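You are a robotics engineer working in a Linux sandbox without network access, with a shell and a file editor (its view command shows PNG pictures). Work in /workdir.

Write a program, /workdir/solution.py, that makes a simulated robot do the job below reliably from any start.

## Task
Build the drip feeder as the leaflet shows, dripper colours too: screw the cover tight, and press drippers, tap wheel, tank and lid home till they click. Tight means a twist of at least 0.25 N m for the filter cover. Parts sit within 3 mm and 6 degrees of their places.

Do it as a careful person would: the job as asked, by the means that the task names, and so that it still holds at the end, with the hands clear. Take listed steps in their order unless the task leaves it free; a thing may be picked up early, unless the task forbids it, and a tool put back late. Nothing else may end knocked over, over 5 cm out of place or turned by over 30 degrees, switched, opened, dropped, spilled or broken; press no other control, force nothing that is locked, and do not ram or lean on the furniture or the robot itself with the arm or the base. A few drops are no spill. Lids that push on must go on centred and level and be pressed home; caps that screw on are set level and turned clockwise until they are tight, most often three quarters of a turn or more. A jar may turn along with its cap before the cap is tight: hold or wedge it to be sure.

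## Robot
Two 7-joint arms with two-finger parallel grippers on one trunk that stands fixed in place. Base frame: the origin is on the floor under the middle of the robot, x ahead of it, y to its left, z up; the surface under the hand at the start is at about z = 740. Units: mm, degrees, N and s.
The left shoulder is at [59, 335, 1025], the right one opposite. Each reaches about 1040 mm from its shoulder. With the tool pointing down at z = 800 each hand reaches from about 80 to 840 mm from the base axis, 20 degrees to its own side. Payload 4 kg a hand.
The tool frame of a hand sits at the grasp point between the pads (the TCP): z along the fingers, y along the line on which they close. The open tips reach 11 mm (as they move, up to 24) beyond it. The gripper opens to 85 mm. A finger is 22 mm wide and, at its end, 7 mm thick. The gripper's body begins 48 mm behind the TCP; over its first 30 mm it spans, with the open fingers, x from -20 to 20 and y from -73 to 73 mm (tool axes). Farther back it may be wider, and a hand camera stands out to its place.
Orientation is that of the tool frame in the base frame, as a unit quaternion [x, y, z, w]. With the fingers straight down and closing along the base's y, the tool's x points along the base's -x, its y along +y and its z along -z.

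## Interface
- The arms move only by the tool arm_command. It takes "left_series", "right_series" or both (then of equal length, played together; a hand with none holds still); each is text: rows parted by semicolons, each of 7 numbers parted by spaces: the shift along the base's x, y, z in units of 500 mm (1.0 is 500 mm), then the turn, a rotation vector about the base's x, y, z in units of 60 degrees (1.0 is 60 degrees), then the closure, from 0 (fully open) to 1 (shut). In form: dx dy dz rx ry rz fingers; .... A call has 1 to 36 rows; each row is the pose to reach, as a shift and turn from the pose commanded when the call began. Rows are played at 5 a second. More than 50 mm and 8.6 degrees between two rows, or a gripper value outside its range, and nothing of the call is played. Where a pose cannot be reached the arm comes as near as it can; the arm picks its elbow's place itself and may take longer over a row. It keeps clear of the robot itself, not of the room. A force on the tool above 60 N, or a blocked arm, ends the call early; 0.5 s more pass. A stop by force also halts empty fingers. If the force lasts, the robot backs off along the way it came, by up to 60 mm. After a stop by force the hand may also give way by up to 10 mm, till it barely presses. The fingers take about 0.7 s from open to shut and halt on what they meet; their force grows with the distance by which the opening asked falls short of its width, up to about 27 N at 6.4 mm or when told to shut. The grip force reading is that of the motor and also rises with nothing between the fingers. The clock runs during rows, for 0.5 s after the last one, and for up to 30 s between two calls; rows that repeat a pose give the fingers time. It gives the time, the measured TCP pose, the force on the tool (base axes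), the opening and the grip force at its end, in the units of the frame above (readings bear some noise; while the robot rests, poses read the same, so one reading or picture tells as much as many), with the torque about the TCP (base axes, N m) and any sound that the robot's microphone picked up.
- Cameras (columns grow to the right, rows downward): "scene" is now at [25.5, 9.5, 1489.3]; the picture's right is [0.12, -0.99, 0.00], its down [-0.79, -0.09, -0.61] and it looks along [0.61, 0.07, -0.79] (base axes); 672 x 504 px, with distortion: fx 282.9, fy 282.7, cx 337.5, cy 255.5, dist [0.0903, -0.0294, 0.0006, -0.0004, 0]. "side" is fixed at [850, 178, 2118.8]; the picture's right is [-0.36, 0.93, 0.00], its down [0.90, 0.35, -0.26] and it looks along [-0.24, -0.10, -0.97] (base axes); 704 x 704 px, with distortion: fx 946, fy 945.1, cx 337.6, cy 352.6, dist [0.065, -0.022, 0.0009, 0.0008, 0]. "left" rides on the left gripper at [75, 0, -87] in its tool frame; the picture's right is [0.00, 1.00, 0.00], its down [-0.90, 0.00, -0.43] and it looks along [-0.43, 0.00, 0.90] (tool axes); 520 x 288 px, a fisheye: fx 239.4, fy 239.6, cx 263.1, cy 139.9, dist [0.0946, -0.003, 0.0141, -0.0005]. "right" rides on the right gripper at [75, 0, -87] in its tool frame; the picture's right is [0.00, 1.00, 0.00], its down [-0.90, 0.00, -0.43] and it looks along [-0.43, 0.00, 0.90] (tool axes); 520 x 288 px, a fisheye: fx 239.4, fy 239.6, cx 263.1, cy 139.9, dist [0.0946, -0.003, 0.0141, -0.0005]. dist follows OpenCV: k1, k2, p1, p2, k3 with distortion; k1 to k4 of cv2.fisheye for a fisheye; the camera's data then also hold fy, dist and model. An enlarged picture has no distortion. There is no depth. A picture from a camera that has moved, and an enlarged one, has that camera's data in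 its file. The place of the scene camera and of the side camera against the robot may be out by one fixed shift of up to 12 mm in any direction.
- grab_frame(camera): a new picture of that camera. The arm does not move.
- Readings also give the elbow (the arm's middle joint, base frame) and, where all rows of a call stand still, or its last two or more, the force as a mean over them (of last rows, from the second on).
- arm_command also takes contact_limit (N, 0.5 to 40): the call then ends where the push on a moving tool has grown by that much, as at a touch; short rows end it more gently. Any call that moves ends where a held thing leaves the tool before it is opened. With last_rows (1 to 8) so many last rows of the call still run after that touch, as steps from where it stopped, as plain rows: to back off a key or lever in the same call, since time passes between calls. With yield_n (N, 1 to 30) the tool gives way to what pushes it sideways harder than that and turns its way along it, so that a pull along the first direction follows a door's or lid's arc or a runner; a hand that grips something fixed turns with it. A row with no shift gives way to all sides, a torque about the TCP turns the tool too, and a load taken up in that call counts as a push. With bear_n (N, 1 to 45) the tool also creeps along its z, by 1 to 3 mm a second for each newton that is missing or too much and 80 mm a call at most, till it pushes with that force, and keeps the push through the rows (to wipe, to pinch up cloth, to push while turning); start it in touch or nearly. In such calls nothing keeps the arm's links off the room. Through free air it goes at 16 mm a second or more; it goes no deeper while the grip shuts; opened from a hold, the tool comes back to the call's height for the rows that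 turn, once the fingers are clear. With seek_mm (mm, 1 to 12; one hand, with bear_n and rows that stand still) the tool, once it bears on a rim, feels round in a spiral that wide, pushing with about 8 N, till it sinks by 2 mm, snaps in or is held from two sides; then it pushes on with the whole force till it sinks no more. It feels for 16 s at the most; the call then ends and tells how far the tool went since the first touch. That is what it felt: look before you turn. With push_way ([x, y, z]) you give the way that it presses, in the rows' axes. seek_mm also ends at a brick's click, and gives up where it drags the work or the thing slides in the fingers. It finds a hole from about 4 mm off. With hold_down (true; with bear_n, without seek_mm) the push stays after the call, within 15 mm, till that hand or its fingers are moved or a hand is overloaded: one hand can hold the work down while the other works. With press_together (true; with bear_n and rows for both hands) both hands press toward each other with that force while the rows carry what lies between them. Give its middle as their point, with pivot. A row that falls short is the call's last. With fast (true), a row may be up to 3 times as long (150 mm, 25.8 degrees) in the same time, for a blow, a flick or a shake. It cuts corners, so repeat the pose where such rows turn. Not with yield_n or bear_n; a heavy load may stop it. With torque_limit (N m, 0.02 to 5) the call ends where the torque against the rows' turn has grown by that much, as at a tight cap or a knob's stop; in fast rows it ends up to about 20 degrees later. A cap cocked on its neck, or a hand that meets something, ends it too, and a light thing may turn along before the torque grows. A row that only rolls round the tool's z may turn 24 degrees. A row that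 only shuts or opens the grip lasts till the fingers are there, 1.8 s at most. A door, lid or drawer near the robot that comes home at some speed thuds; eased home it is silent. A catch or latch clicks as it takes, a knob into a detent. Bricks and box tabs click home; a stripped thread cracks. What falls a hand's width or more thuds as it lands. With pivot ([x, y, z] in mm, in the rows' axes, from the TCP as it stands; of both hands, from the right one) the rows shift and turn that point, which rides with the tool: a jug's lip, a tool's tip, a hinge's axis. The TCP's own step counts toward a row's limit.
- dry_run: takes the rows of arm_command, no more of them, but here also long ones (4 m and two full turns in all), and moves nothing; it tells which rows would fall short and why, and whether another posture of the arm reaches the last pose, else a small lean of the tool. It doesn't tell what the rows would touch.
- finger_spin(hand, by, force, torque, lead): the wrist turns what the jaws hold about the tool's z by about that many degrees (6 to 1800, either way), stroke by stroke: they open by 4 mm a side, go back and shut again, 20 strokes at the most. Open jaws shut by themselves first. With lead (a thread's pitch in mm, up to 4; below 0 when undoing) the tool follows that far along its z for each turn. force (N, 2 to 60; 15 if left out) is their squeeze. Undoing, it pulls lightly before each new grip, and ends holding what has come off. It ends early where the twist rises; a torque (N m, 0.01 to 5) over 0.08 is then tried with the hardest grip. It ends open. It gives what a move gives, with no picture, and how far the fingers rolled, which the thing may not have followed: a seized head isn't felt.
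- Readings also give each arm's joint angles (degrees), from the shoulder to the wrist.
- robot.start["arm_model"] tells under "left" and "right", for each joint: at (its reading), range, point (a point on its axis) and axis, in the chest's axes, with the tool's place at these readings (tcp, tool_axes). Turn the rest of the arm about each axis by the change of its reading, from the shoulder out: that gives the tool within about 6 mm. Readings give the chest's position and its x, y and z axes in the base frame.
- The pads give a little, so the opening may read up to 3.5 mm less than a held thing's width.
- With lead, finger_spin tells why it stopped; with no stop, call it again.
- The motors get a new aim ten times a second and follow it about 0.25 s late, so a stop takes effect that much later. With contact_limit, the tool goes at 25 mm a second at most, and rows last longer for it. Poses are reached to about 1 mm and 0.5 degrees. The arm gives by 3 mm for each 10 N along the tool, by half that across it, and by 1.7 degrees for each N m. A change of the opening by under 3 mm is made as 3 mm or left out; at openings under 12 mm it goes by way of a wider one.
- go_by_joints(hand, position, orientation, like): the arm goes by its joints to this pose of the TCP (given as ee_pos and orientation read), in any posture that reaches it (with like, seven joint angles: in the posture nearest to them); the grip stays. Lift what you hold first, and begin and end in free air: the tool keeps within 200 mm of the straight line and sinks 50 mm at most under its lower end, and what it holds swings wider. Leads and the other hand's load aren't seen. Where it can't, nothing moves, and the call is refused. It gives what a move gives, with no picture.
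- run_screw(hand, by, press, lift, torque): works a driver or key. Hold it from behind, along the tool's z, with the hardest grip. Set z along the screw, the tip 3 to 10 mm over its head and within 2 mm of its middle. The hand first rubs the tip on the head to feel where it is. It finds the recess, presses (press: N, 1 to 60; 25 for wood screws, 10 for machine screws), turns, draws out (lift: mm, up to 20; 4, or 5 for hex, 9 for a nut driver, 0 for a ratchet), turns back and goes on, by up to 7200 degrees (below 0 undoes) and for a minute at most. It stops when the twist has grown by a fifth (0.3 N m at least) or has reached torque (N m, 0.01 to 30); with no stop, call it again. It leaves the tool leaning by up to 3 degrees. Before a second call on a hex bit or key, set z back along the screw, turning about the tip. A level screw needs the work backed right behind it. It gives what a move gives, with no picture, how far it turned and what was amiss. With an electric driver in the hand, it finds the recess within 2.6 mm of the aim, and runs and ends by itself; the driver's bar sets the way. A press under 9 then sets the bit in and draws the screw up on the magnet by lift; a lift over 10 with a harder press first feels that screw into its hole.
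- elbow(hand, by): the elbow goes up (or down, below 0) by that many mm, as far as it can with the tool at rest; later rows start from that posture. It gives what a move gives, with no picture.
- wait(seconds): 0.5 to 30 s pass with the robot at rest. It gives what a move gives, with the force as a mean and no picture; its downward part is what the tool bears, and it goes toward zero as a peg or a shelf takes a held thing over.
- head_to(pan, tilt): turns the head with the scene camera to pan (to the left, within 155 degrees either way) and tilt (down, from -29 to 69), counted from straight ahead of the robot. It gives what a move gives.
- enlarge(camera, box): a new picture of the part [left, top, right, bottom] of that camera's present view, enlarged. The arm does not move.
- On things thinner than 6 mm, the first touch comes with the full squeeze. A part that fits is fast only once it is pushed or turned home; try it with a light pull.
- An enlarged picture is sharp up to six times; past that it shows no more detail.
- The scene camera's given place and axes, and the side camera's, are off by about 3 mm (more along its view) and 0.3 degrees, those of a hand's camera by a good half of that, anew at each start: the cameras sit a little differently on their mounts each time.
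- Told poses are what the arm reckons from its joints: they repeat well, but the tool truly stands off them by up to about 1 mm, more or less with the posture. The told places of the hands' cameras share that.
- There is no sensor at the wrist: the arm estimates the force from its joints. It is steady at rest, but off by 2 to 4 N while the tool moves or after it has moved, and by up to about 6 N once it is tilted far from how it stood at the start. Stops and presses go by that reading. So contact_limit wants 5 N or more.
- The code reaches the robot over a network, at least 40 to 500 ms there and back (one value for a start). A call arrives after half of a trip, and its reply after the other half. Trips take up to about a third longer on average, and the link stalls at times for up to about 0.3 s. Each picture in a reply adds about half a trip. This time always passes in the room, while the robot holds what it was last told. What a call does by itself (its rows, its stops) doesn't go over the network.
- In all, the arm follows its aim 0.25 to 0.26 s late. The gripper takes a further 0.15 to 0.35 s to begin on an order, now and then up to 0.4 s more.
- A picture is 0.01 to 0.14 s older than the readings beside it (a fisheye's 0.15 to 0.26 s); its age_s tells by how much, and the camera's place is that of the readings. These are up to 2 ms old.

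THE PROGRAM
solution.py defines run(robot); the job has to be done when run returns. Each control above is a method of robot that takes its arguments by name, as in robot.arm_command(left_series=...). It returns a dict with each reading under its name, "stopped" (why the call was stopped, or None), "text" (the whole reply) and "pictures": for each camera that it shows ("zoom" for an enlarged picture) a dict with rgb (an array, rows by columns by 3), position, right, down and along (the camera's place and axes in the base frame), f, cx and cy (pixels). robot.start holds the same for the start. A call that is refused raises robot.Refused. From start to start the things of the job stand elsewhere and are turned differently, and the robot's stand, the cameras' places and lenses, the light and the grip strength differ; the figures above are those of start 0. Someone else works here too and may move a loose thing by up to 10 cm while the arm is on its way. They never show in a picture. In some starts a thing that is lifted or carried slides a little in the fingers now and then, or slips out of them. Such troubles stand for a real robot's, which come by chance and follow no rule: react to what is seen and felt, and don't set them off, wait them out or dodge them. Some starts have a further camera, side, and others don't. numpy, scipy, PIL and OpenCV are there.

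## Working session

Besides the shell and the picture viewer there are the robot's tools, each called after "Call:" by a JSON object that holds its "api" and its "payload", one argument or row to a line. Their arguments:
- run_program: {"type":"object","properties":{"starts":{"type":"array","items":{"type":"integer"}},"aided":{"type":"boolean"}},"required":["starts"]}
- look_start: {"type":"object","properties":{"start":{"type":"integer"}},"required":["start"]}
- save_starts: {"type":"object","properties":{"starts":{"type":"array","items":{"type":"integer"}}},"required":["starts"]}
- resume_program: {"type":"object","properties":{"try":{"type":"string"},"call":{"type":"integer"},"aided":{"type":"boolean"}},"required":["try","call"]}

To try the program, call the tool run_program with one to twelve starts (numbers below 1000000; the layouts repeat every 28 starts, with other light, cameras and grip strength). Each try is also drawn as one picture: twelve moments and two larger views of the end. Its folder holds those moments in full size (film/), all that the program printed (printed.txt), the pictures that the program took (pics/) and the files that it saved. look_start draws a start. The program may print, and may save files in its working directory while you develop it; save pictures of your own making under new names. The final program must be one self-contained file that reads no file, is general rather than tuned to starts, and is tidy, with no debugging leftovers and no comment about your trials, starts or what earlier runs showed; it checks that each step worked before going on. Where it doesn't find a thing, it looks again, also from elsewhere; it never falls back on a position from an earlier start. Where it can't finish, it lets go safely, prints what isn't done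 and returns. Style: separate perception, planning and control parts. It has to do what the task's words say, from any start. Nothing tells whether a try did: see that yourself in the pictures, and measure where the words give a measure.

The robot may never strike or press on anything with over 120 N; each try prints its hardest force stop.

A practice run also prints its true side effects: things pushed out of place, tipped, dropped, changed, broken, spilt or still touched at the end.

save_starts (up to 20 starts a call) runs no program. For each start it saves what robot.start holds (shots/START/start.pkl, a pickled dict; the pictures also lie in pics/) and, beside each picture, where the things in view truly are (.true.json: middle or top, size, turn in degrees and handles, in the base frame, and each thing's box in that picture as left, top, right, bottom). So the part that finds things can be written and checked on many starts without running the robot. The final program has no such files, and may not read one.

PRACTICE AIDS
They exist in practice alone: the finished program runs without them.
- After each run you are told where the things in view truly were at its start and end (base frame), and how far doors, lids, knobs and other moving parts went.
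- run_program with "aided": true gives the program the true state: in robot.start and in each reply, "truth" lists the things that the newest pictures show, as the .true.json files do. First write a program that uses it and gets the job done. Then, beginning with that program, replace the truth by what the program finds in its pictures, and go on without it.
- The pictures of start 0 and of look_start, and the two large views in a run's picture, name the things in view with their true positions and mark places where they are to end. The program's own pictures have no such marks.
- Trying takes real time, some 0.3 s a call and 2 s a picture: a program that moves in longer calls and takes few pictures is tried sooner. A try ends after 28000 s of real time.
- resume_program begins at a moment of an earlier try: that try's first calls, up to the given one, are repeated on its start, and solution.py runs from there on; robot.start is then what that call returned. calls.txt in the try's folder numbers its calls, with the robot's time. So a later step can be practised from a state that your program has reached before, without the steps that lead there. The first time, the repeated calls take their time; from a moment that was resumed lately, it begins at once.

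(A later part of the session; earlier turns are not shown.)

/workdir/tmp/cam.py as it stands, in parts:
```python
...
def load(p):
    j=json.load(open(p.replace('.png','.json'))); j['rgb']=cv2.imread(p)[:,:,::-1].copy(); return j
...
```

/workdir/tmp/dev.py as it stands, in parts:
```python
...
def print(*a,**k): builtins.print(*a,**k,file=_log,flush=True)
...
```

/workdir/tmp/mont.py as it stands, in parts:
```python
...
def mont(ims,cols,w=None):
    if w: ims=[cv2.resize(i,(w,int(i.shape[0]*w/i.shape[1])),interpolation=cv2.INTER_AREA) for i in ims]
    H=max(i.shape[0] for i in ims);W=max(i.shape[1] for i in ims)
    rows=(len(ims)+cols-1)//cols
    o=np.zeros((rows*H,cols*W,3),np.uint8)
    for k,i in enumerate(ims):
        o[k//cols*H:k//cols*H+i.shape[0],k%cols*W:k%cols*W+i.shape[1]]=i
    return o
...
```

```bash
cd /workdir && cat tmp/dev.py tmp/collect.py tmp/mont.py tmp/cam.py
```

```text
# ---- dev helpers
import builtins
_log=open('log.txt','w')
def print(*a,**k): builtins.print(*a,**k,file=_log,flush=True)
np.set_printoptions(precision=1,suppress=True,linewidth=160)
CAM_P=np.array([75.,0,-87]); CAM_R=np.array([[0,1,0],[-.9035,0,-.4286],[-.4286,0,.9035]]).T
def dev_swing(a,f):
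    j,c=a.model.postures(f.p[None],f.R[None]); j,c=j[0],c[0]
    c=c+np.abs(j-a.joints).max(1)/60
    k=c.argmin()
    if not np.isfinite(c[k]): print('UNREACHABLE',f.p); return False
    qq=a.model.follow(j[k],f); t=a.link.readings['time']; q0=a.joints
    try: a.go_by_joints(f,qq)
    except Trouble as e: print("REFUSED",f.p,q0,qq); return False
    print(' swing',a.name,f.p,'dq',np.abs(qq-q0).max().round(),'t',round(a.link.readings['time']-t,1),'qerr',np.abs(a.joints-qq).max().round(1),'err',a.tool.p-f.p,rotvec(a.tool.R@f.R.T)); return True
def dev_zoom(a,pt,span):
    pc=(a.tool.to_local(pt)-CAM_P)@CAM_R
    r=np.hypot(pc[0],pc[1]); th=np.arctan2(r,pc[2]); d=th*(1+.0946*th**2-.003*th**4+.0141*th**6)
    u,v=np.array([263.1,139.9])+239.5*d*pc[:2]/max(r,1e-9); h=span/norm(pc)*120
    h=min(h,143);u=np.clip(u,h,520-h);v=np.clip(v,h,288-h)
    return a.link.call('enlarge',camera=a.name,box=[u-h+.01,v-h+.01,u+h-.01,v+h-.01])
def dev_scene(link,pt,span):
    p=link.readings['pictures']['scene'] if 'scene' in link.readings['pictures'] else link.robot.start['pictures']['scene']
    pc=np.array([p['right'],p['down'],p['along']])@(pt-p['position']); x=pc[:2]/pc[2]; r2=x@x
    u,v=x*(1+p['dist'][0]*r2+p['dist'][1]*r2*r2)*p['f']+[p['cx'],p['cy']]; h=span/pc[2]*p['f']/2
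    return link.call('enlarge',camera='scene',box=[u-h*4/3,v-h,u+h*4/3,v+h])
def truth(link,name):
    return [t for t in link.readings.get('truth',[]) if t['name']==name]
def brief(r,a):
    extra=[l for l in r['text'].split('\n') if not l.startswith(('left_','right_','chest','head','time','left j','right j'))]
    print('   t',r.get('time'),'p',a.tool.p,'F',a.force,'T',a.reading('torque').round(2).tolist(),'open',a.opening,'gf',a.reading('grasp_force'),'stop',r['stopped'],extra)

def dev_world(link):
    T={t['name']:t for t in link.robot.start['truth']}
    b=vec(*T['plywood board']['centre'][:2],750)
    lf=vec(*T['drip feeder leaflet']['centre'][:2],740)-X*96 if 'drip feeder leaflet' in T else b+vec(174,0,-10)
    return World(Frame(b,np.eye(3)),Frame(b+vec(-33,0,0),np.eye(3)),Frame(lf,np.eye(3)))
def dev_travel(a,w,goal):
    sph=np.vstack([Gripper.fingers(a.asked_opening),Gripper.body()])
    for rows in plan_travels(a.model,a.joints,a.tool,goal,w.solids(),sph):
        q=a.joints
        for r in rows: q=a.model.follow(q,r)
        rep=a.link.call('dry_run',**a.series(rows[:36]))
        if 'fall short' in rep['text']: print(' dry',rep['text'],q); continue
        t=a.link.readings['time']; q0=a.joints; r=a.play(rows)
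        print(' travel',a.name,len(rows),'rows t',round(a.link.readings['time']-t,1),'from',q0,'pred',q,'got',a.joints,'err',a.tool.p-goal.p,rotvec(a.tool.R@goal.R.T),r['stopped'])
        return True
    print(' no path'); return dev_swing(a,goal)

def guarded(f):
    def g(robot):
        try: f(robot)
        except Exception:
            import traceback; print(traceback.format_exc()); builtins.print('DEV CRASH')
    return g
@guarded
def run(robot):
    import json,random
    link=Link(robot); L=Arm(link,'left'); Rr=Arm(link,'right'); w=dev_world(link)
    things=robot.start['truth']; rnd=random.Random(int(robot.start['left_ee_pos'][0]*10)); idx=[]
    def note(tag,r): 
        np.savez_compressed(f'v{len(idx):02d}.npz',**r['pictures']['zoom']); idx.append(dict(tag=tag,truth=r.get('truth'),read={k:v for k,v in link.readings.items() if k.startswith(('left_','right_'))})); json.dump(idx,open('index.json','w'))
    park={L:Frame(vec(380,560,1000),tool_axes(150)),Rr:Frame(vec(380,-560,1000),tool_axes(-150))}
    for a in (L,Rr): a.asked_opening=40; dev_travel(a,w,park[a])
    note('wide',link.call('enlarge',camera='scene',box=[70,40,600,400]))
    for x,y in ((-70,-330),(-70,0),(-70,330),(140,-300),(140,0),(140,360)):
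        note('tile',dev_scene(link,w.board.p+vec(x,y,0),300))
    note('leaflet',dev_scene(link,w.leaflet.p+vec(65,0,130),330))
    for a in (Rr,L):
        f=Frame(w.feeder.p+vec(-10,0,215),tool_axes(rnd.choice([180,-150 if a is Rr else 150])))
        dev_travel(a,w,f); note('base '+a.name,dev_zoom(a,w.feeder.p+UP*30,310)); note('fingers '+a.name,dev_zoom(a,a.tool.to_world([0,0,12]),75))
        mine=[t for t in things if 'size' in t and t['size'][0]<100 and (t['centre'][1]<w.board.p[1]-20)==(a is Rr)]
        dr=[t for t in mine if 'dripper' in t['name']]; rnd.shuffle(dr)
        for t in dr[:3]+[t for t in mine if 'dripper' not in t['name']]:
            c=vec(*t['centre']); r=c-a.model.shoulder; h=np.degrees(np.arctan2(r[1],r[0]))
            far=norm(r[:2])>690
            R=tool_axes(h,25) if far else tool_axes(h+rnd.uniform(-110,110),0)
            size=t['size'][2]+t['size'][0]
            a.asked_opening=min(85,t['size'][0]+30)
            if dev_travel(a,w,Frame(c-R[:,2]*(75+size*.35),R)): note('near '+t['name']+' '+a.name,dev_zoom(a,c,60+size*.7))
        dev_travel(a,w,park[a])
import sys,cv2,numpy as np
def mont(ims,cols,w=None):
    if w: ims=[cv2.resize(i,(w,int(i.shape[0]*w/i.shape[1])),interpolation=cv2.INTER_AREA) for i in ims]
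    H=max(i.shape[0] for i in ims);W=max(i.shape[1] for i in ims)
    rows=(len(ims)+cols-1)//cols
    o=np.zeros((rows*H,cols*W,3),np.uint8)
    for k,i in enumerate(ims):
        o[k//cols*H:k//cols*H+i.shape[0],k%cols*W:k%cols*W+i.shape[1]]=i
    return o
if __name__=='__main__':
    out=sys.argv[1];cols=int(sys.argv[2]);w=int(sys.argv[3])
    cv2.imwrite(out,mont([cv2.imread(f) for f in sys.argv[4:]],cols,w or None))
import json,cv2,numpy as np
def load(p):
    j=json.load(open(p.replace('.png','.json'))); j['rgb']=cv2.imread(p)[:,:,::-1].copy(); return j
def ray(c,u,v):
    R=np.array([c['right'],c['down'],c['along']]).T
    return R@np.array([(u-c['cx'])/c['f'],(v-c['cy'])/c['f'],1])
def bp(c,u,v,z):
    d=ray(c,u,v);p=np.array(c['position']); return (p+d*(z-p[2])/d[2]).round(2)
def proj(c,P):
    R=np.array([c['right'],c['down'],c['along']])
    q=(np.atleast_2d(P)-c['position'])@R.T
    return q[:,:2]/q[:,2:]*c['f']+[c['cx'],c['cy']]
def tri(L):
    A=np.zeros((3,3));b=np.zeros(3)
    for c,u,v in L:
        d=ray(c,u,v);d/=np.linalg.norm(d);M=np.eye(3)-np.outer(d,d);A+=M;b+=M@c['position']
    return np.linalg.solve(A,b).round(2)
```

View /workdir/tmp/m1.png

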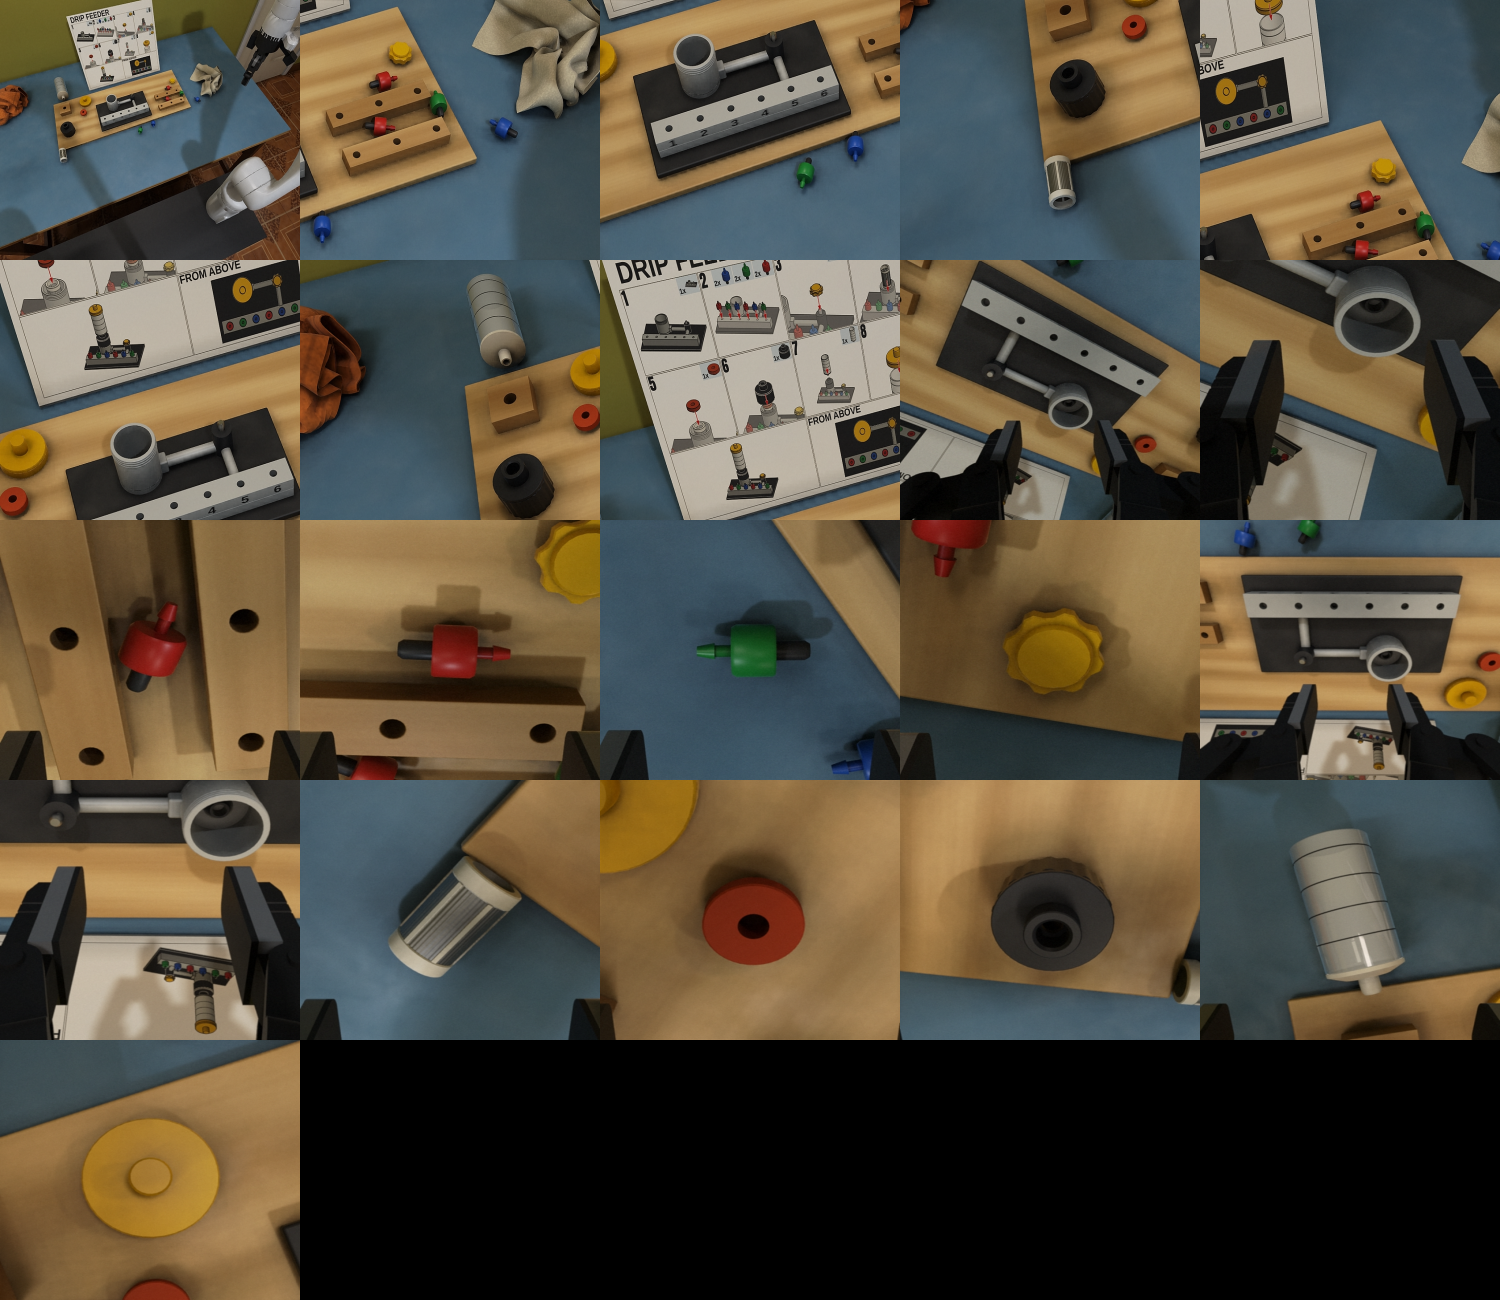

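View /workdir/start0/pics/000_scene.png

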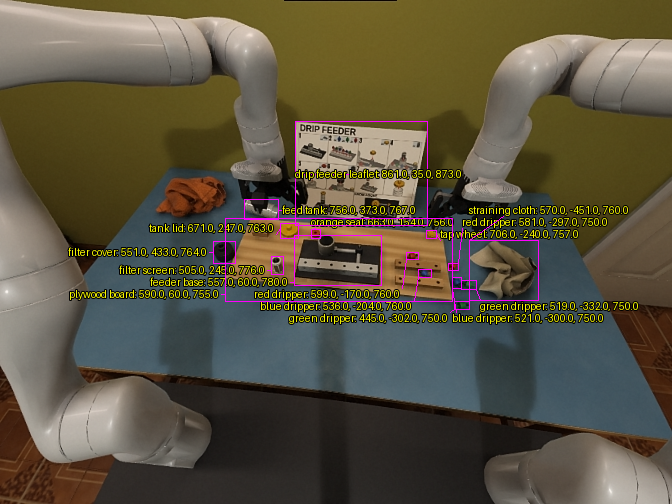

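```bash
cd /workdir && python3 -c "
import json
j=json.load(open('shots/0/pics/000_side.true.json')) if __import__('os').path.exists('shots/0/pics/000_side.true.json') else None
print(type(j))
for t in (j if isinstance(j,list) else j.get('things',j)): print(t)
"; ls shots/0 shots/0/pics; cat runs/009_start5/log.txt | head -40
```

```text
<class 'dict'>
{'name': 'filter screen', 'centre': [505.0, 245.0, 776.0], 'size': [30.0, 30.0, 52.0], 'yaw': -90.0, 'tilt': 0, 'foot_top_z': [750.0, 802.0], 'box': [454, 389, 480, 417]}
{'name': 'orange seal', 'centre': [663.0, 154.0, 756.0], 'size': [32.0, 32.0, 13.0], 'yaw': -94.0, 'tilt': 0, 'foot_top_z': [750.0, 763.0], 'box': [358, 472, 381, 495]}
{'name': 'filter cover', 'centre': [551.0, 433.0, 764.0], 'size': [59.0, 59.0, 49.0], 'yaw': -61.0, 'tilt': 0, 'foot_top_z': [740.0, 789.0], 'box': [556, 460, 603, 505]}
{'name': 'feed tank', 'centre': [756.0, 373.0, 767.0], 'size': [54.0, 54.0, 119.0], 'yaw': 77.0, 'tilt': 90, 'foot_top_z': [740.0, 794.0], 'box': [447, 563, 534, 640]}
{'name': 'tank lid', 'centre': [671.0, 247.0, 763.0], 'size': [60.0, 60.0, 26.0], 'yaw': 83.0, 'tilt': 0, 'foot_top_z': [750.0, 776.0], 'box': [406, 491, 450, 535]}
{'name': 'tap wheel', 'centre': [706.0, -240.0, 757.0], 'size': [32.0, 32.0, 14.0], 'yaw': -21.0, 'tilt': 0, 'foot_top_z': [750.0, 764.0], 'box': [96, 401, 117, 424]}
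{'name': 'red dripper', 'centre': [599.0, -170.0, 760.0], 'size': [21.0, 21.0, 39.0], 'yaw': 17.0, 'tilt': 90, 'foot_top_z': [750.0, 771.0], 'box': [166, 356, 194, 370]}
{'name': 'green dripper', 'centre': [519.0, -332.0, 750.0], 'size': [21.0, 21.0, 39.0], 'yaw': 75.0, 'tilt': 90, 'foot_top_z': [740.0, 761.0], 'box': [94, 272, 116, 289]}
{'name': 'blue dripper', 'centre': [536.0, -204.0, 760.0], 'size': [21.0, 21.0, 39.0], 'yaw': -28.0, 'tilt': 90, 'foot_top_z': [750.0, 771.0], 'box': [168, 306, 186, 328]}
{'name': 'red dripper', 'centre': [581.0, -297.0, 750.0], 'size': [21.0, 21.0, 39.0], 'yaw': -133.0, 'tilt': 90, 'foot_top_z': [737.0, 763.0], 'box': [96, 316, 122, 332]}
{'name': 'blue dripper', 'centre': [521.0, -300.0, 750.0], 'size': [21.0, 21.0, 39.0], 'yaw': -66.0, 'tilt': 90, 'foot_top_z': [737.0, 763.0], 'box': [116, 276, 131, 301]}
{'name': 'green dripper', 'centre': [445.0, -302.0, 750.0], 'size': [21.0, 21.0, 39.0], 'yaw': -76.0, 'tilt': 90, 'foot_top_z': [740.0, 761.0], 'box': [131, 237, 156, 252]}
{'name': 'feeder base', 'centre': [557.0, 60.0, 780.0], 'size': [260.0, 150.0, 60.0], 'yaw': -90.0, 'tilt': 0, 'foot_top_z': [750.0, 810.0], 'box': [234, 317, 435, 472]}
{'name': 'plywood board', 'centre': [590.0, 60.0, 755.0], 'size': [680.0, 260.0, 30.0], 'yaw': -90.0, 'tilt': 0, 'foot_top_z': [740.0, 770.0], 'box': [79, 259, 575, 587]}
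{'name': 'straining cloth', 'centre': [570.0, -451.0, 760.0], 'corners': [[507.0, -363.0, 743.0], [521.0, -495.0, 741.0], [670.0, -508.0, 741.0], [628.0, -355.0, 741.0]], 'top_z': 808.0, 'own_corners': [[536.0, -395.0, 741.0], [521.0, -495.0, 741.0], [592.0, -530.0, 741.0], [628.0, -355.0, 741.0]], 'lies_open': 0.29, 'box': [-29, 230, 91, 359]}
{'name': 'drip feeder leaflet', 'centre': [861.0, 35.0, 873.0], 'size': [420.0, 193.0, 265.0], 'yaw': -92.0, 'tilt': 0, 'foot_top_z': [740.0, 1005.0], 'box': [28, 463, 404, 718]}
shots/0:
pics
start.pkl

shots/0/pics:
000_left.json
000_left.png
000_left.true.json
000_right.json
000_right.png
000_right.true.json
000_scene.json
000_scene.png
000_scene.true.json
000_side.json
000_side.png
000_side.true.json
 dry left hand would fall short: row 23, 24, 25, 26, 27, 28, 29, 30, 31, 32, 33, 34, 35, 36 (row 23: joint 6, 7 at its end (1 is at the shoulder); short by 4.0 mm and 123.0 degrees; another posture of the arm reaches the last pose) [ -15.5   14.8   26.    99.3   -7.    67.5 -106.6]
 no path
 swing left [ 380.  560. 1000.] dq 164.0 t 12.3 qerr 0.9 err [-0.4  0.  -0.2] [ 0.2  0.2 -0.2]
 dry right hand would fall short: row 23, 24, 25, 26, 27, 28, 29, 30, 31, 32, 33, 34, 35, 36 (row 23: joint 6, 7 at its end (1 is at the shoulder); short by 3.0 mm and 133.0 degrees; another posture of the arm reaches the last pose) [ -43.1   14.8   -9.1   98.3    2.5   67.1 -116.7]
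 no path
 swing right [ 380. -560. 1000.] dq 184.0 t 11.6 qerr 1.4 err [-0.3 -0.4  0.1] [-0.1 -0.3  0.2]
 travel right 13 rows t 6.5 from [ -85.6   38.8  -84.1   97.3 -140.8  -80.4   25.8] pred [   1.7   52.9  -58.7   58.7 -137.   -87.7  -18.6] got [   1.6   53.3  -59.3   58.5 -136.5  -88.   -18.8] err [ 0.5  0.3 -0.7] [-0.   0.1  0. ] None
 travel right 8 rows t 3.2 from [   1.6   53.3  -59.3   58.5 -136.5  -88.   -18.8] pred [ -32.5   60.3  -69.9   84.2 -122.6  -75.7   41.4] got [ -32.4   60.5  -69.9   83.7 -123.   -76.1   41.6] err [-0.3 -0.2  0.5] [ 0.1  0.4 -0.2] None
 travel right 14 rows t 4.1 from [ -32.4   60.5  -69.9   83.7 -123.   -76.1   41.6] pred [ -30.8   71.8  -82.    68.3 -109.8  -89.5  145.8] got [ -30.8   71.9  -82.1   68.1 -110.   -89.6  146.1] err [-0.2  1.1  0.1] [0.3 0.1 0.2] None
 travel right 8 rows t 2.8 from [ -30.8   71.9  -82.1   68.1 -110.   -89.6  146.1] pred [ -15.9   70.3  -88.7   98.8 -109.3  -85.9  155. ] got [ -15.9   69.9  -88.3   99.1 -109.2  -85.3  154.6] err [ 0.6 -0.5  0. ] [-0.  -0.4 -0.2] None
 dry right hand would fall short: row 23 (row 23: joint 6, 7 at its end (1 is at the shoulder); short by 6.0 mm and 183.0 degrees; another posture of the arm reaches the last pose) [ -18.9   57.3  -31.8   57.7 -152.1  -71.5  -87. ]
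 no path
 swing right [ 686.  -397.   848.1] dq 155.0 t 9.5 qerr 0.4 err [ 0.2 -0.2  0.4] [ 0.1 -0.2  0.3]
 dry right hand would fall short: row 23, 24, 25, 26, 27, 28, 29, 30, 31 (row 23: joint 6, 7 at its end (1 is at the shoulder); short by 3.0 mm and 63.0 degrees; another posture of the arm reaches the last pose) [  -6.2   16.    38.5   99.6  -10.7   68.1 -102.4]
 no path
 swing right [ 380. -560. 1000.] dq 160.0 t 9.7 qerr 1.6 err [ 0.3 -0.1  0.4] [-0.2 -0.1 -0.1]
 travel left 17 rows t 4.6 from [ -85.1   39.3  -84.5   97.1 -140.2  -81.2   25.1] pred [  32.6   65.4  -46.6   17.3 -137.5 -102.2  -45.4] got [  32.3   64.9  -46.2   18.7 -138.  -101.3  -46.2] err [-0.3  0.2 -0.3] [-0.  -0.3  0.3] None
 travel left 19 rows t 5.4 from [  32.3   64.9  -46.2   18.7 -138.  -101.3  -46.2] pred [ -29.1   59.3  -79.8  103.1 -118.6  -74.7   73.4] got [ -29.4   60.   -80.7  103.  -118.   -75.5   73.3] err [0.6 0.4 1. ] [-0.1 -0.  -0.2] None
 dry left hand would fall short: row 23, 24, 25, 26, 27, 28, 29, 30, 31, 32, 33 (row 23: joint 7 at its end (1 is at the shoulder); short by 2.0 mm and 79.0 degrees; another posture of the arm reaches the last pose) [  12.6   57.1  -20.3   54.2 -162.1  -71.3 -148.8]
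 no path
 swing left [661.  106.  846.8] dq 147.0 t 9.3 qerr 0.8 err [ 0.1 -0.5  0.2] [-0.2  0.1  0.1]
 travel left 4 rows t 2.2 from [ 11.5  57.6 -22.8  53.9  19.9  71.8  30.3] pred [ -1.3  44.  -29.8  77.4  22.5  64.4  50.6] got [ -1.2  43.7 -29.5  77.8  22.5  64.1  51. ] err [-0.4  1.1 -0.1] [ 0.1 -0.2 -0.4] None
 travel left 11 rows t 3.4 from [ -1.2  43.7 -29.5  77.8  22.5  64.1  51. ] pred [  5.1  47.9 -10.   68.8  11.7  39.1  -7.5] got [ 5.7 47.9 -9.  68.7 11.  39.1 -7.6] err [-0.  -0.4  0.3] [ 0.  -0.   0.4] None
 travel left 5 rows t 2.3 from [ 5.7 47.9 -9.  68.7 11.  39.1 -7.6] pred [ 14.6  43.4  -9.3  85.   13.8  27.4 -10.7] got [ 14.8  43.5  -9.   85.2  13.5  27.1 -10.5] err [ 0.4  0.  -0.9] [-0.  -0.1 -0. ] None
 travel left 23 rows t 5.9 from [ 14.8  43.5  -9.   85.2  13.5  27.1 -10.5] pred [  -9.5   15.4   33.9   99.6   -9.2   67.8 -104. ] got [ -10.8   15.    32.    99.8   -8.5   67.3 -104.8] err [-0.2 -0.2  0.5] [ 0.3 -0.3 -0. ] None
```

```bash
cd /workdir && cat > tmp/col.py <<'E'
import json,cv2,numpy as np,glob,collections
np.set_printoptions(precision=2,suppress=True,linewidth=170)
def proj(c,P):
    q=np.array([c['right'],c['down'],c['along']])@(np.array(P,float)-c['position'])
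    if q[2]<10: return None
    x=q[:2]/q[2]; d=c['dist']
    if len(d)==4:
        r=np.hypot(*x); th=np.arctan(r); x=x/r*th*(1+d[0]*th**2+d[1]*th**4+d[2]*th**6)
    else:
        r2=x@x; x=x*(1+d[0]*r2+d[1]*r2*r2)
    return x*c['f']+[c['cx'],c['cy']]
S=collections.defaultdict(list)
for s in range(28):
    for cam in ('scene','left','right','side'):
        p=f'shots/{s}/pics/000_{cam}'
        c=json.load(open(p+'.json')); im=cv2.imread(p+'.png')[:,:,::-1].astype(float); T=json.load(open(p+'.true.json')); T=T['things']
        row={}
        for t in T:
            if 'box' not in t: continue
            l,tp,r,b=[int(v) for v in t['box']]
            if l<0 or tp<0 or r>im.shape[1] or b>im.shape[0]: continue
            px=im[tp:b,l:r].reshape(-1,3)
            if len(px)<20: continue
            n=t['name']
            if n=='drip feeder leaflet': k=px.sum(1)>np.percentile(px.sum(1),70)
            elif n=='red dripper' or n=='orange seal': v=px[:,0]/(px[:,1]+5); k=v>np.percentile(v,85)
            elif n=='green dripper': v=px[:,1]/(px[:,0]+px[:,2]+5); k=v>np.percentile(v,88)
            elif n=='blue dripper': v=px[:,2]/(px[:,0]+px[:,1]+5); k=v>np.percentile(v,88)
            elif n in('tap wheel','tank lid'): v=px[:,0]/(px[:,2]+5); k=v>np.percentile(v,70)
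            elif n in ('filter cover','feed tank','straining cloth') or 'shirt' in n:
                h,w=b-tp,r-l; px=im[tp+h//3:b-h//3,l+w//3:r-w//3].reshape(-1,3); k=np.ones(len(px),bool)
            elif n=='plywood board': v=px[:,0]/(px[:,2]+5); k=(v>np.percentile(v,70))&(v<np.percentile(v,85))
            else: continue
            if k.sum(): S[n,cam].append((s,np.median(px[k],0)))
        v=im[...,2]/(im[...,0]+5); k=v>np.percentile(v,88); S['table',cam].append((s,np.median(im[k],0)))
for (n,cam),L in sorted(S.items()):
    if cam=='side' or len(L)<4: continue
    A=np.array([c for _,c in L])+4
    F=np.c_[np.log(A[:,0]/A[:,1]),np.log(A[:,2]/A[:,1]),np.log(A.max(1))]
    print(f'{n:20s}{cam:6s}{len(L):3d}',np.median(A-4,0).astype(int),'r/g',np.percentile(F[:,0],[5,50,95]),'b/g',np.percentile(F[:,1],[5,50,95]),'I',np.percentile(F[:,2],[5,50,95]))
E
python3 tmp/col.py; python3 tmp/mont.py tmp/m1.png 7 220 $(for s in $(seq 0 27); do echo shots/$s/pics/000_scene.png; done)
```

```text
blue dripper        left   47 [ 29  49 102] r/g [-0.87 -0.52 -0.38] b/g [0.57 0.67 0.85] I [4.21 4.66 5.07]
blue dripper        right  56 [ 38  69 135] r/g [-0.69 -0.56 -0.44] b/g [0.58 0.63 0.76] I [4.4  4.93 5.11]
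blue dripper        scene  56 [26 47 93] r/g [-0.81 -0.51 -0.26] b/g [0.49 0.67 0.88] I [3.84 4.57 4.82]
drip feeder leaflet scene  11 [202 190 172] r/g [0.05 0.06 0.1 ] b/g [-0.14 -0.11 -0.08] I [5.21 5.33 5.43]
feed tank           left   28 [183 180 163] r/g [-0.02  0.03  0.08] b/g [-0.16 -0.09 -0.02] I [4.95 5.23 5.39]
feed tank           right  17 [163 161 137] r/g [-0.01  0.05  0.11] b/g [-0.23 -0.12 -0.04] I [4.64 5.12 5.3 ]
feed tank           scene  28 [151 144 128] r/g [0.01 0.05 0.1 ] b/g [-0.17 -0.12 -0.07] I [3.12 5.05 5.25]
filter cover        left   28 [46 43 40] r/g [-0.03  0.07  0.13] b/g [-0.1  -0.06  0.02] I [3.55 3.93 4.08]
filter cover        right  12 [40 39 36] r/g [0.02 0.07 0.14] b/g [-0.15 -0.04  0.  ] I [3.58 3.8  3.98]
filter cover        scene  28 [32 30 28] r/g [0.   0.06 0.1 ] b/g [-0.13 -0.05  0.  ] I [3.42 3.6  3.82]
green dripper       left   46 [25 71 26] r/g [-1.43 -0.98 -0.72] b/g [-1.42 -0.9  -0.7 ] I [3.9  4.32 4.73]
green dripper       right  56 [ 37 108  44] r/g [-1.19 -1.01 -0.81] b/g [-1.06 -0.87 -0.71] I [4.17 4.72 4.92]
green dripper       scene  56 [24 65 23] r/g [-1.69 -0.98 -0.66] b/g [-1.44 -0.9  -0.63] I [3.56 4.24 4.62]
orange seal         left   19 [153  52  20] r/g [0.89 1.03 1.4 ] b/g [-1.76 -0.88 -0.68] I [4.61 5.06 5.32]
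orange seal         right  21 [130  38   7] r/g [0.98 1.15 1.49] b/g [-2.03 -1.27 -0.81] I [4.57 4.9  5.09]
orange seal         scene  28 [98 25  0] r/g [1.01 1.28 1.91] b/g [-2.02 -1.52 -0.63] I [4.34 4.63 4.92]
plywood board       left   19 [200 155  89] r/g [0.18 0.23 0.27] b/g [-0.56 -0.52 -0.44] I [5.15 5.32 5.45]
plywood board       right  15 [195 155  92] r/g [0.19 0.22 0.26] b/g [-0.58 -0.52 -0.47] I [5.14 5.29 5.36]
plywood board       scene  28 [169 126  69] r/g [0.24 0.28 0.33] b/g [-0.61 -0.56 -0.48] I [5.03 5.15 5.27]
red dripper         left   47 [118  27  20] r/g [1.16 1.35 1.74] b/g [-0.76 -0.27 -0.09] I [4.33 4.8  5.21]
red dripper         right  55 [160  37  27] r/g [1.23 1.37 1.5 ] b/g [-0.44 -0.25 -0.13] I [4.8  5.1  5.29]
red dripper         scene  56 [110  28  21] r/g [1.13 1.33 1.96] b/g [-1.14 -0.21 -0.07] I [4.15 4.74 5.09]
straining cloth     right  15 [148 123  88] r/g [0.06 0.13 0.21] b/g [-0.37 -0.3  -0.23] I [4.76 5.02 5.24]
straining cloth     scene  15 [121 106  76] r/g [0.11 0.15 0.18] b/g [-0.37 -0.3  -0.24] I [4.61 4.83 4.95]
table               left   28 [101 128 143] r/g [-0.3  -0.23 -0.19] b/g [0.06 0.11 0.18] I [4.81 4.99 5.15]
table               right  28 [ 91 117 130] r/g [-0.31 -0.24 -0.18] b/g [0.05 0.11 0.19] I [4.74 4.9  5.01]
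table               scene  28 [ 76 100 111] r/g [-0.3  -0.25 -0.22] b/g [0.06 0.11 0.16] I [4.59 4.74 4.86]
tank lid            left   27 [212 165  13] r/g [0.2  0.25 0.33] b/g [-2.67 -2.3  -2.02] I [5.22 5.38 5.52]
tank lid            right  27 [198 155   7] r/g [0.22 0.27 0.39] b/g [-3.05 -2.7  -2.07] I [5.05 5.31 5.5 ]
tank lid            scene  28 [172 119   4] r/g [0.27 0.34 0.42] b/g [-3.17 -2.63 -2.17] I [4.95 5.17 5.31]
tap wheel           left   28 [185 142  14] r/g [0.22 0.29 0.34] b/g [-2.38 -2.07 -1.33] I [5.11 5.24 5.42]
tap wheel           right  27 [211 169  13] r/g [0.19 0.23 0.3 ] b/g [-2.71 -2.34 -1.57] I [5.22 5.37 5.55]
tap wheel           scene  25 [180 133  10] r/g [0.27 0.31 0.4 ] b/g [-2.55 -2.2  -1.57] I [4.72 5.21 5.34]
```

View /workdir/tmp/m1.png

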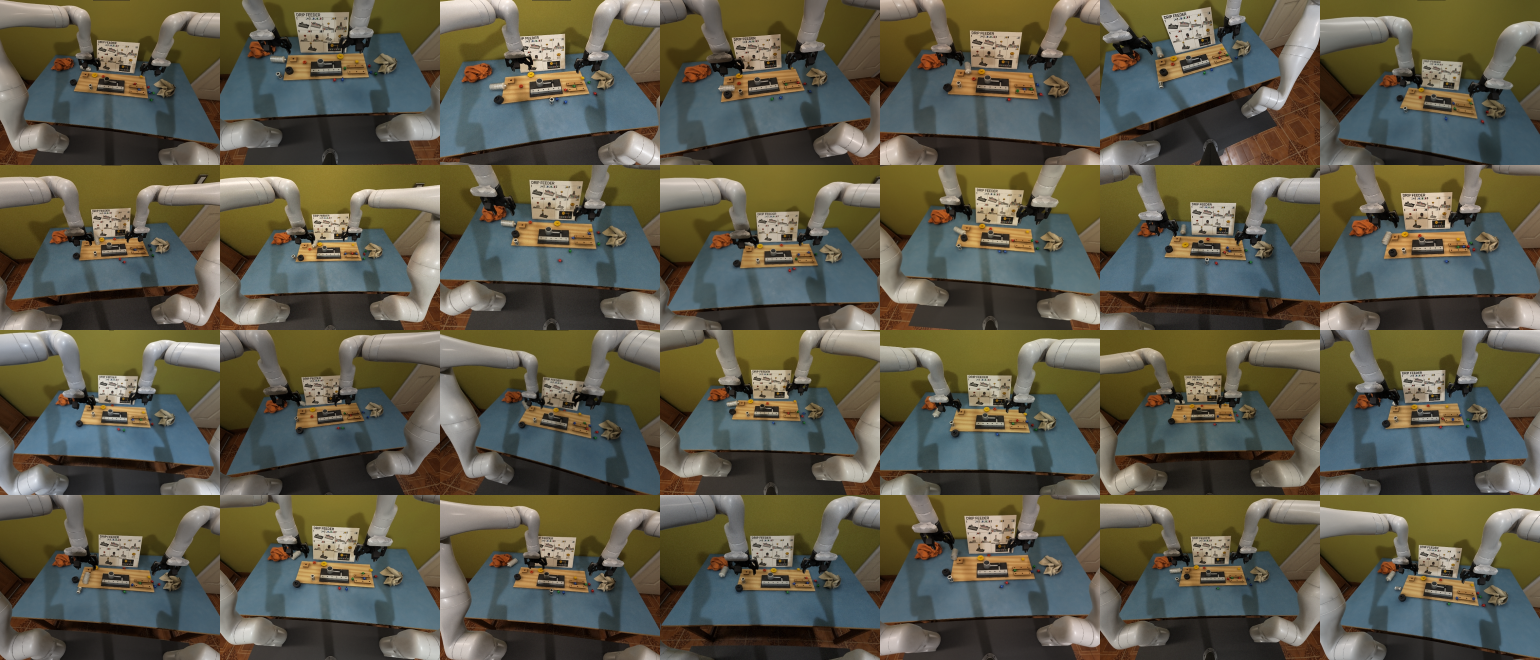

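```bash
cd /workdir && cat > tmp/data.py <<'E'
import json,numpy as np,cv2,glob
def load(run):
    idx=json.load(open(f'runs/{run}/index.json'))
    for i,e in enumerate(idx):
        z=np.load(f'runs/{run}/v{i:02d}.npz'); e['pic']={k:z[k] for k in z.files}
    return idx
E
python3 - <<'E'
import sys; sys.path.insert(0,'tmp')
from data import *; from mont import mont
A=load('009_start5'); B=load('009_start3')
print([(i,e['tag']) for i,e in enumerate(B)])
ims=[A[9],A[15],A[13],B[13],B[14],A[14]]
cv2.imwrite('tmp/m1.png',mont([np.clip((e['pic']['rgb'][:,:,::-1]/255.)**.7*255,0,255).astype(np.uint8) for e in ims],3))
E
```

```text
[(0, 'wide'), (1, 'tile'), (2, 'tile'), (3, 'tile'), (4, 'tile'), (5, 'tile'), (6, 'tile'), (7, 'leaflet'), (8, 'base right'), (9, 'fingers right'), (10, 'near red dripper right'), (11, 'near green dripper right'), (12, 'near blue dripper right'), (13, 'near tap wheel right'), (14, 'base left'), (15, 'fingers left'), (16, 'near filter screen left'), (17, 'near orange seal left'), (18, 'near filter cover left'), (19, 'near feed tank left'), (20, 'near tank lid left')]
```

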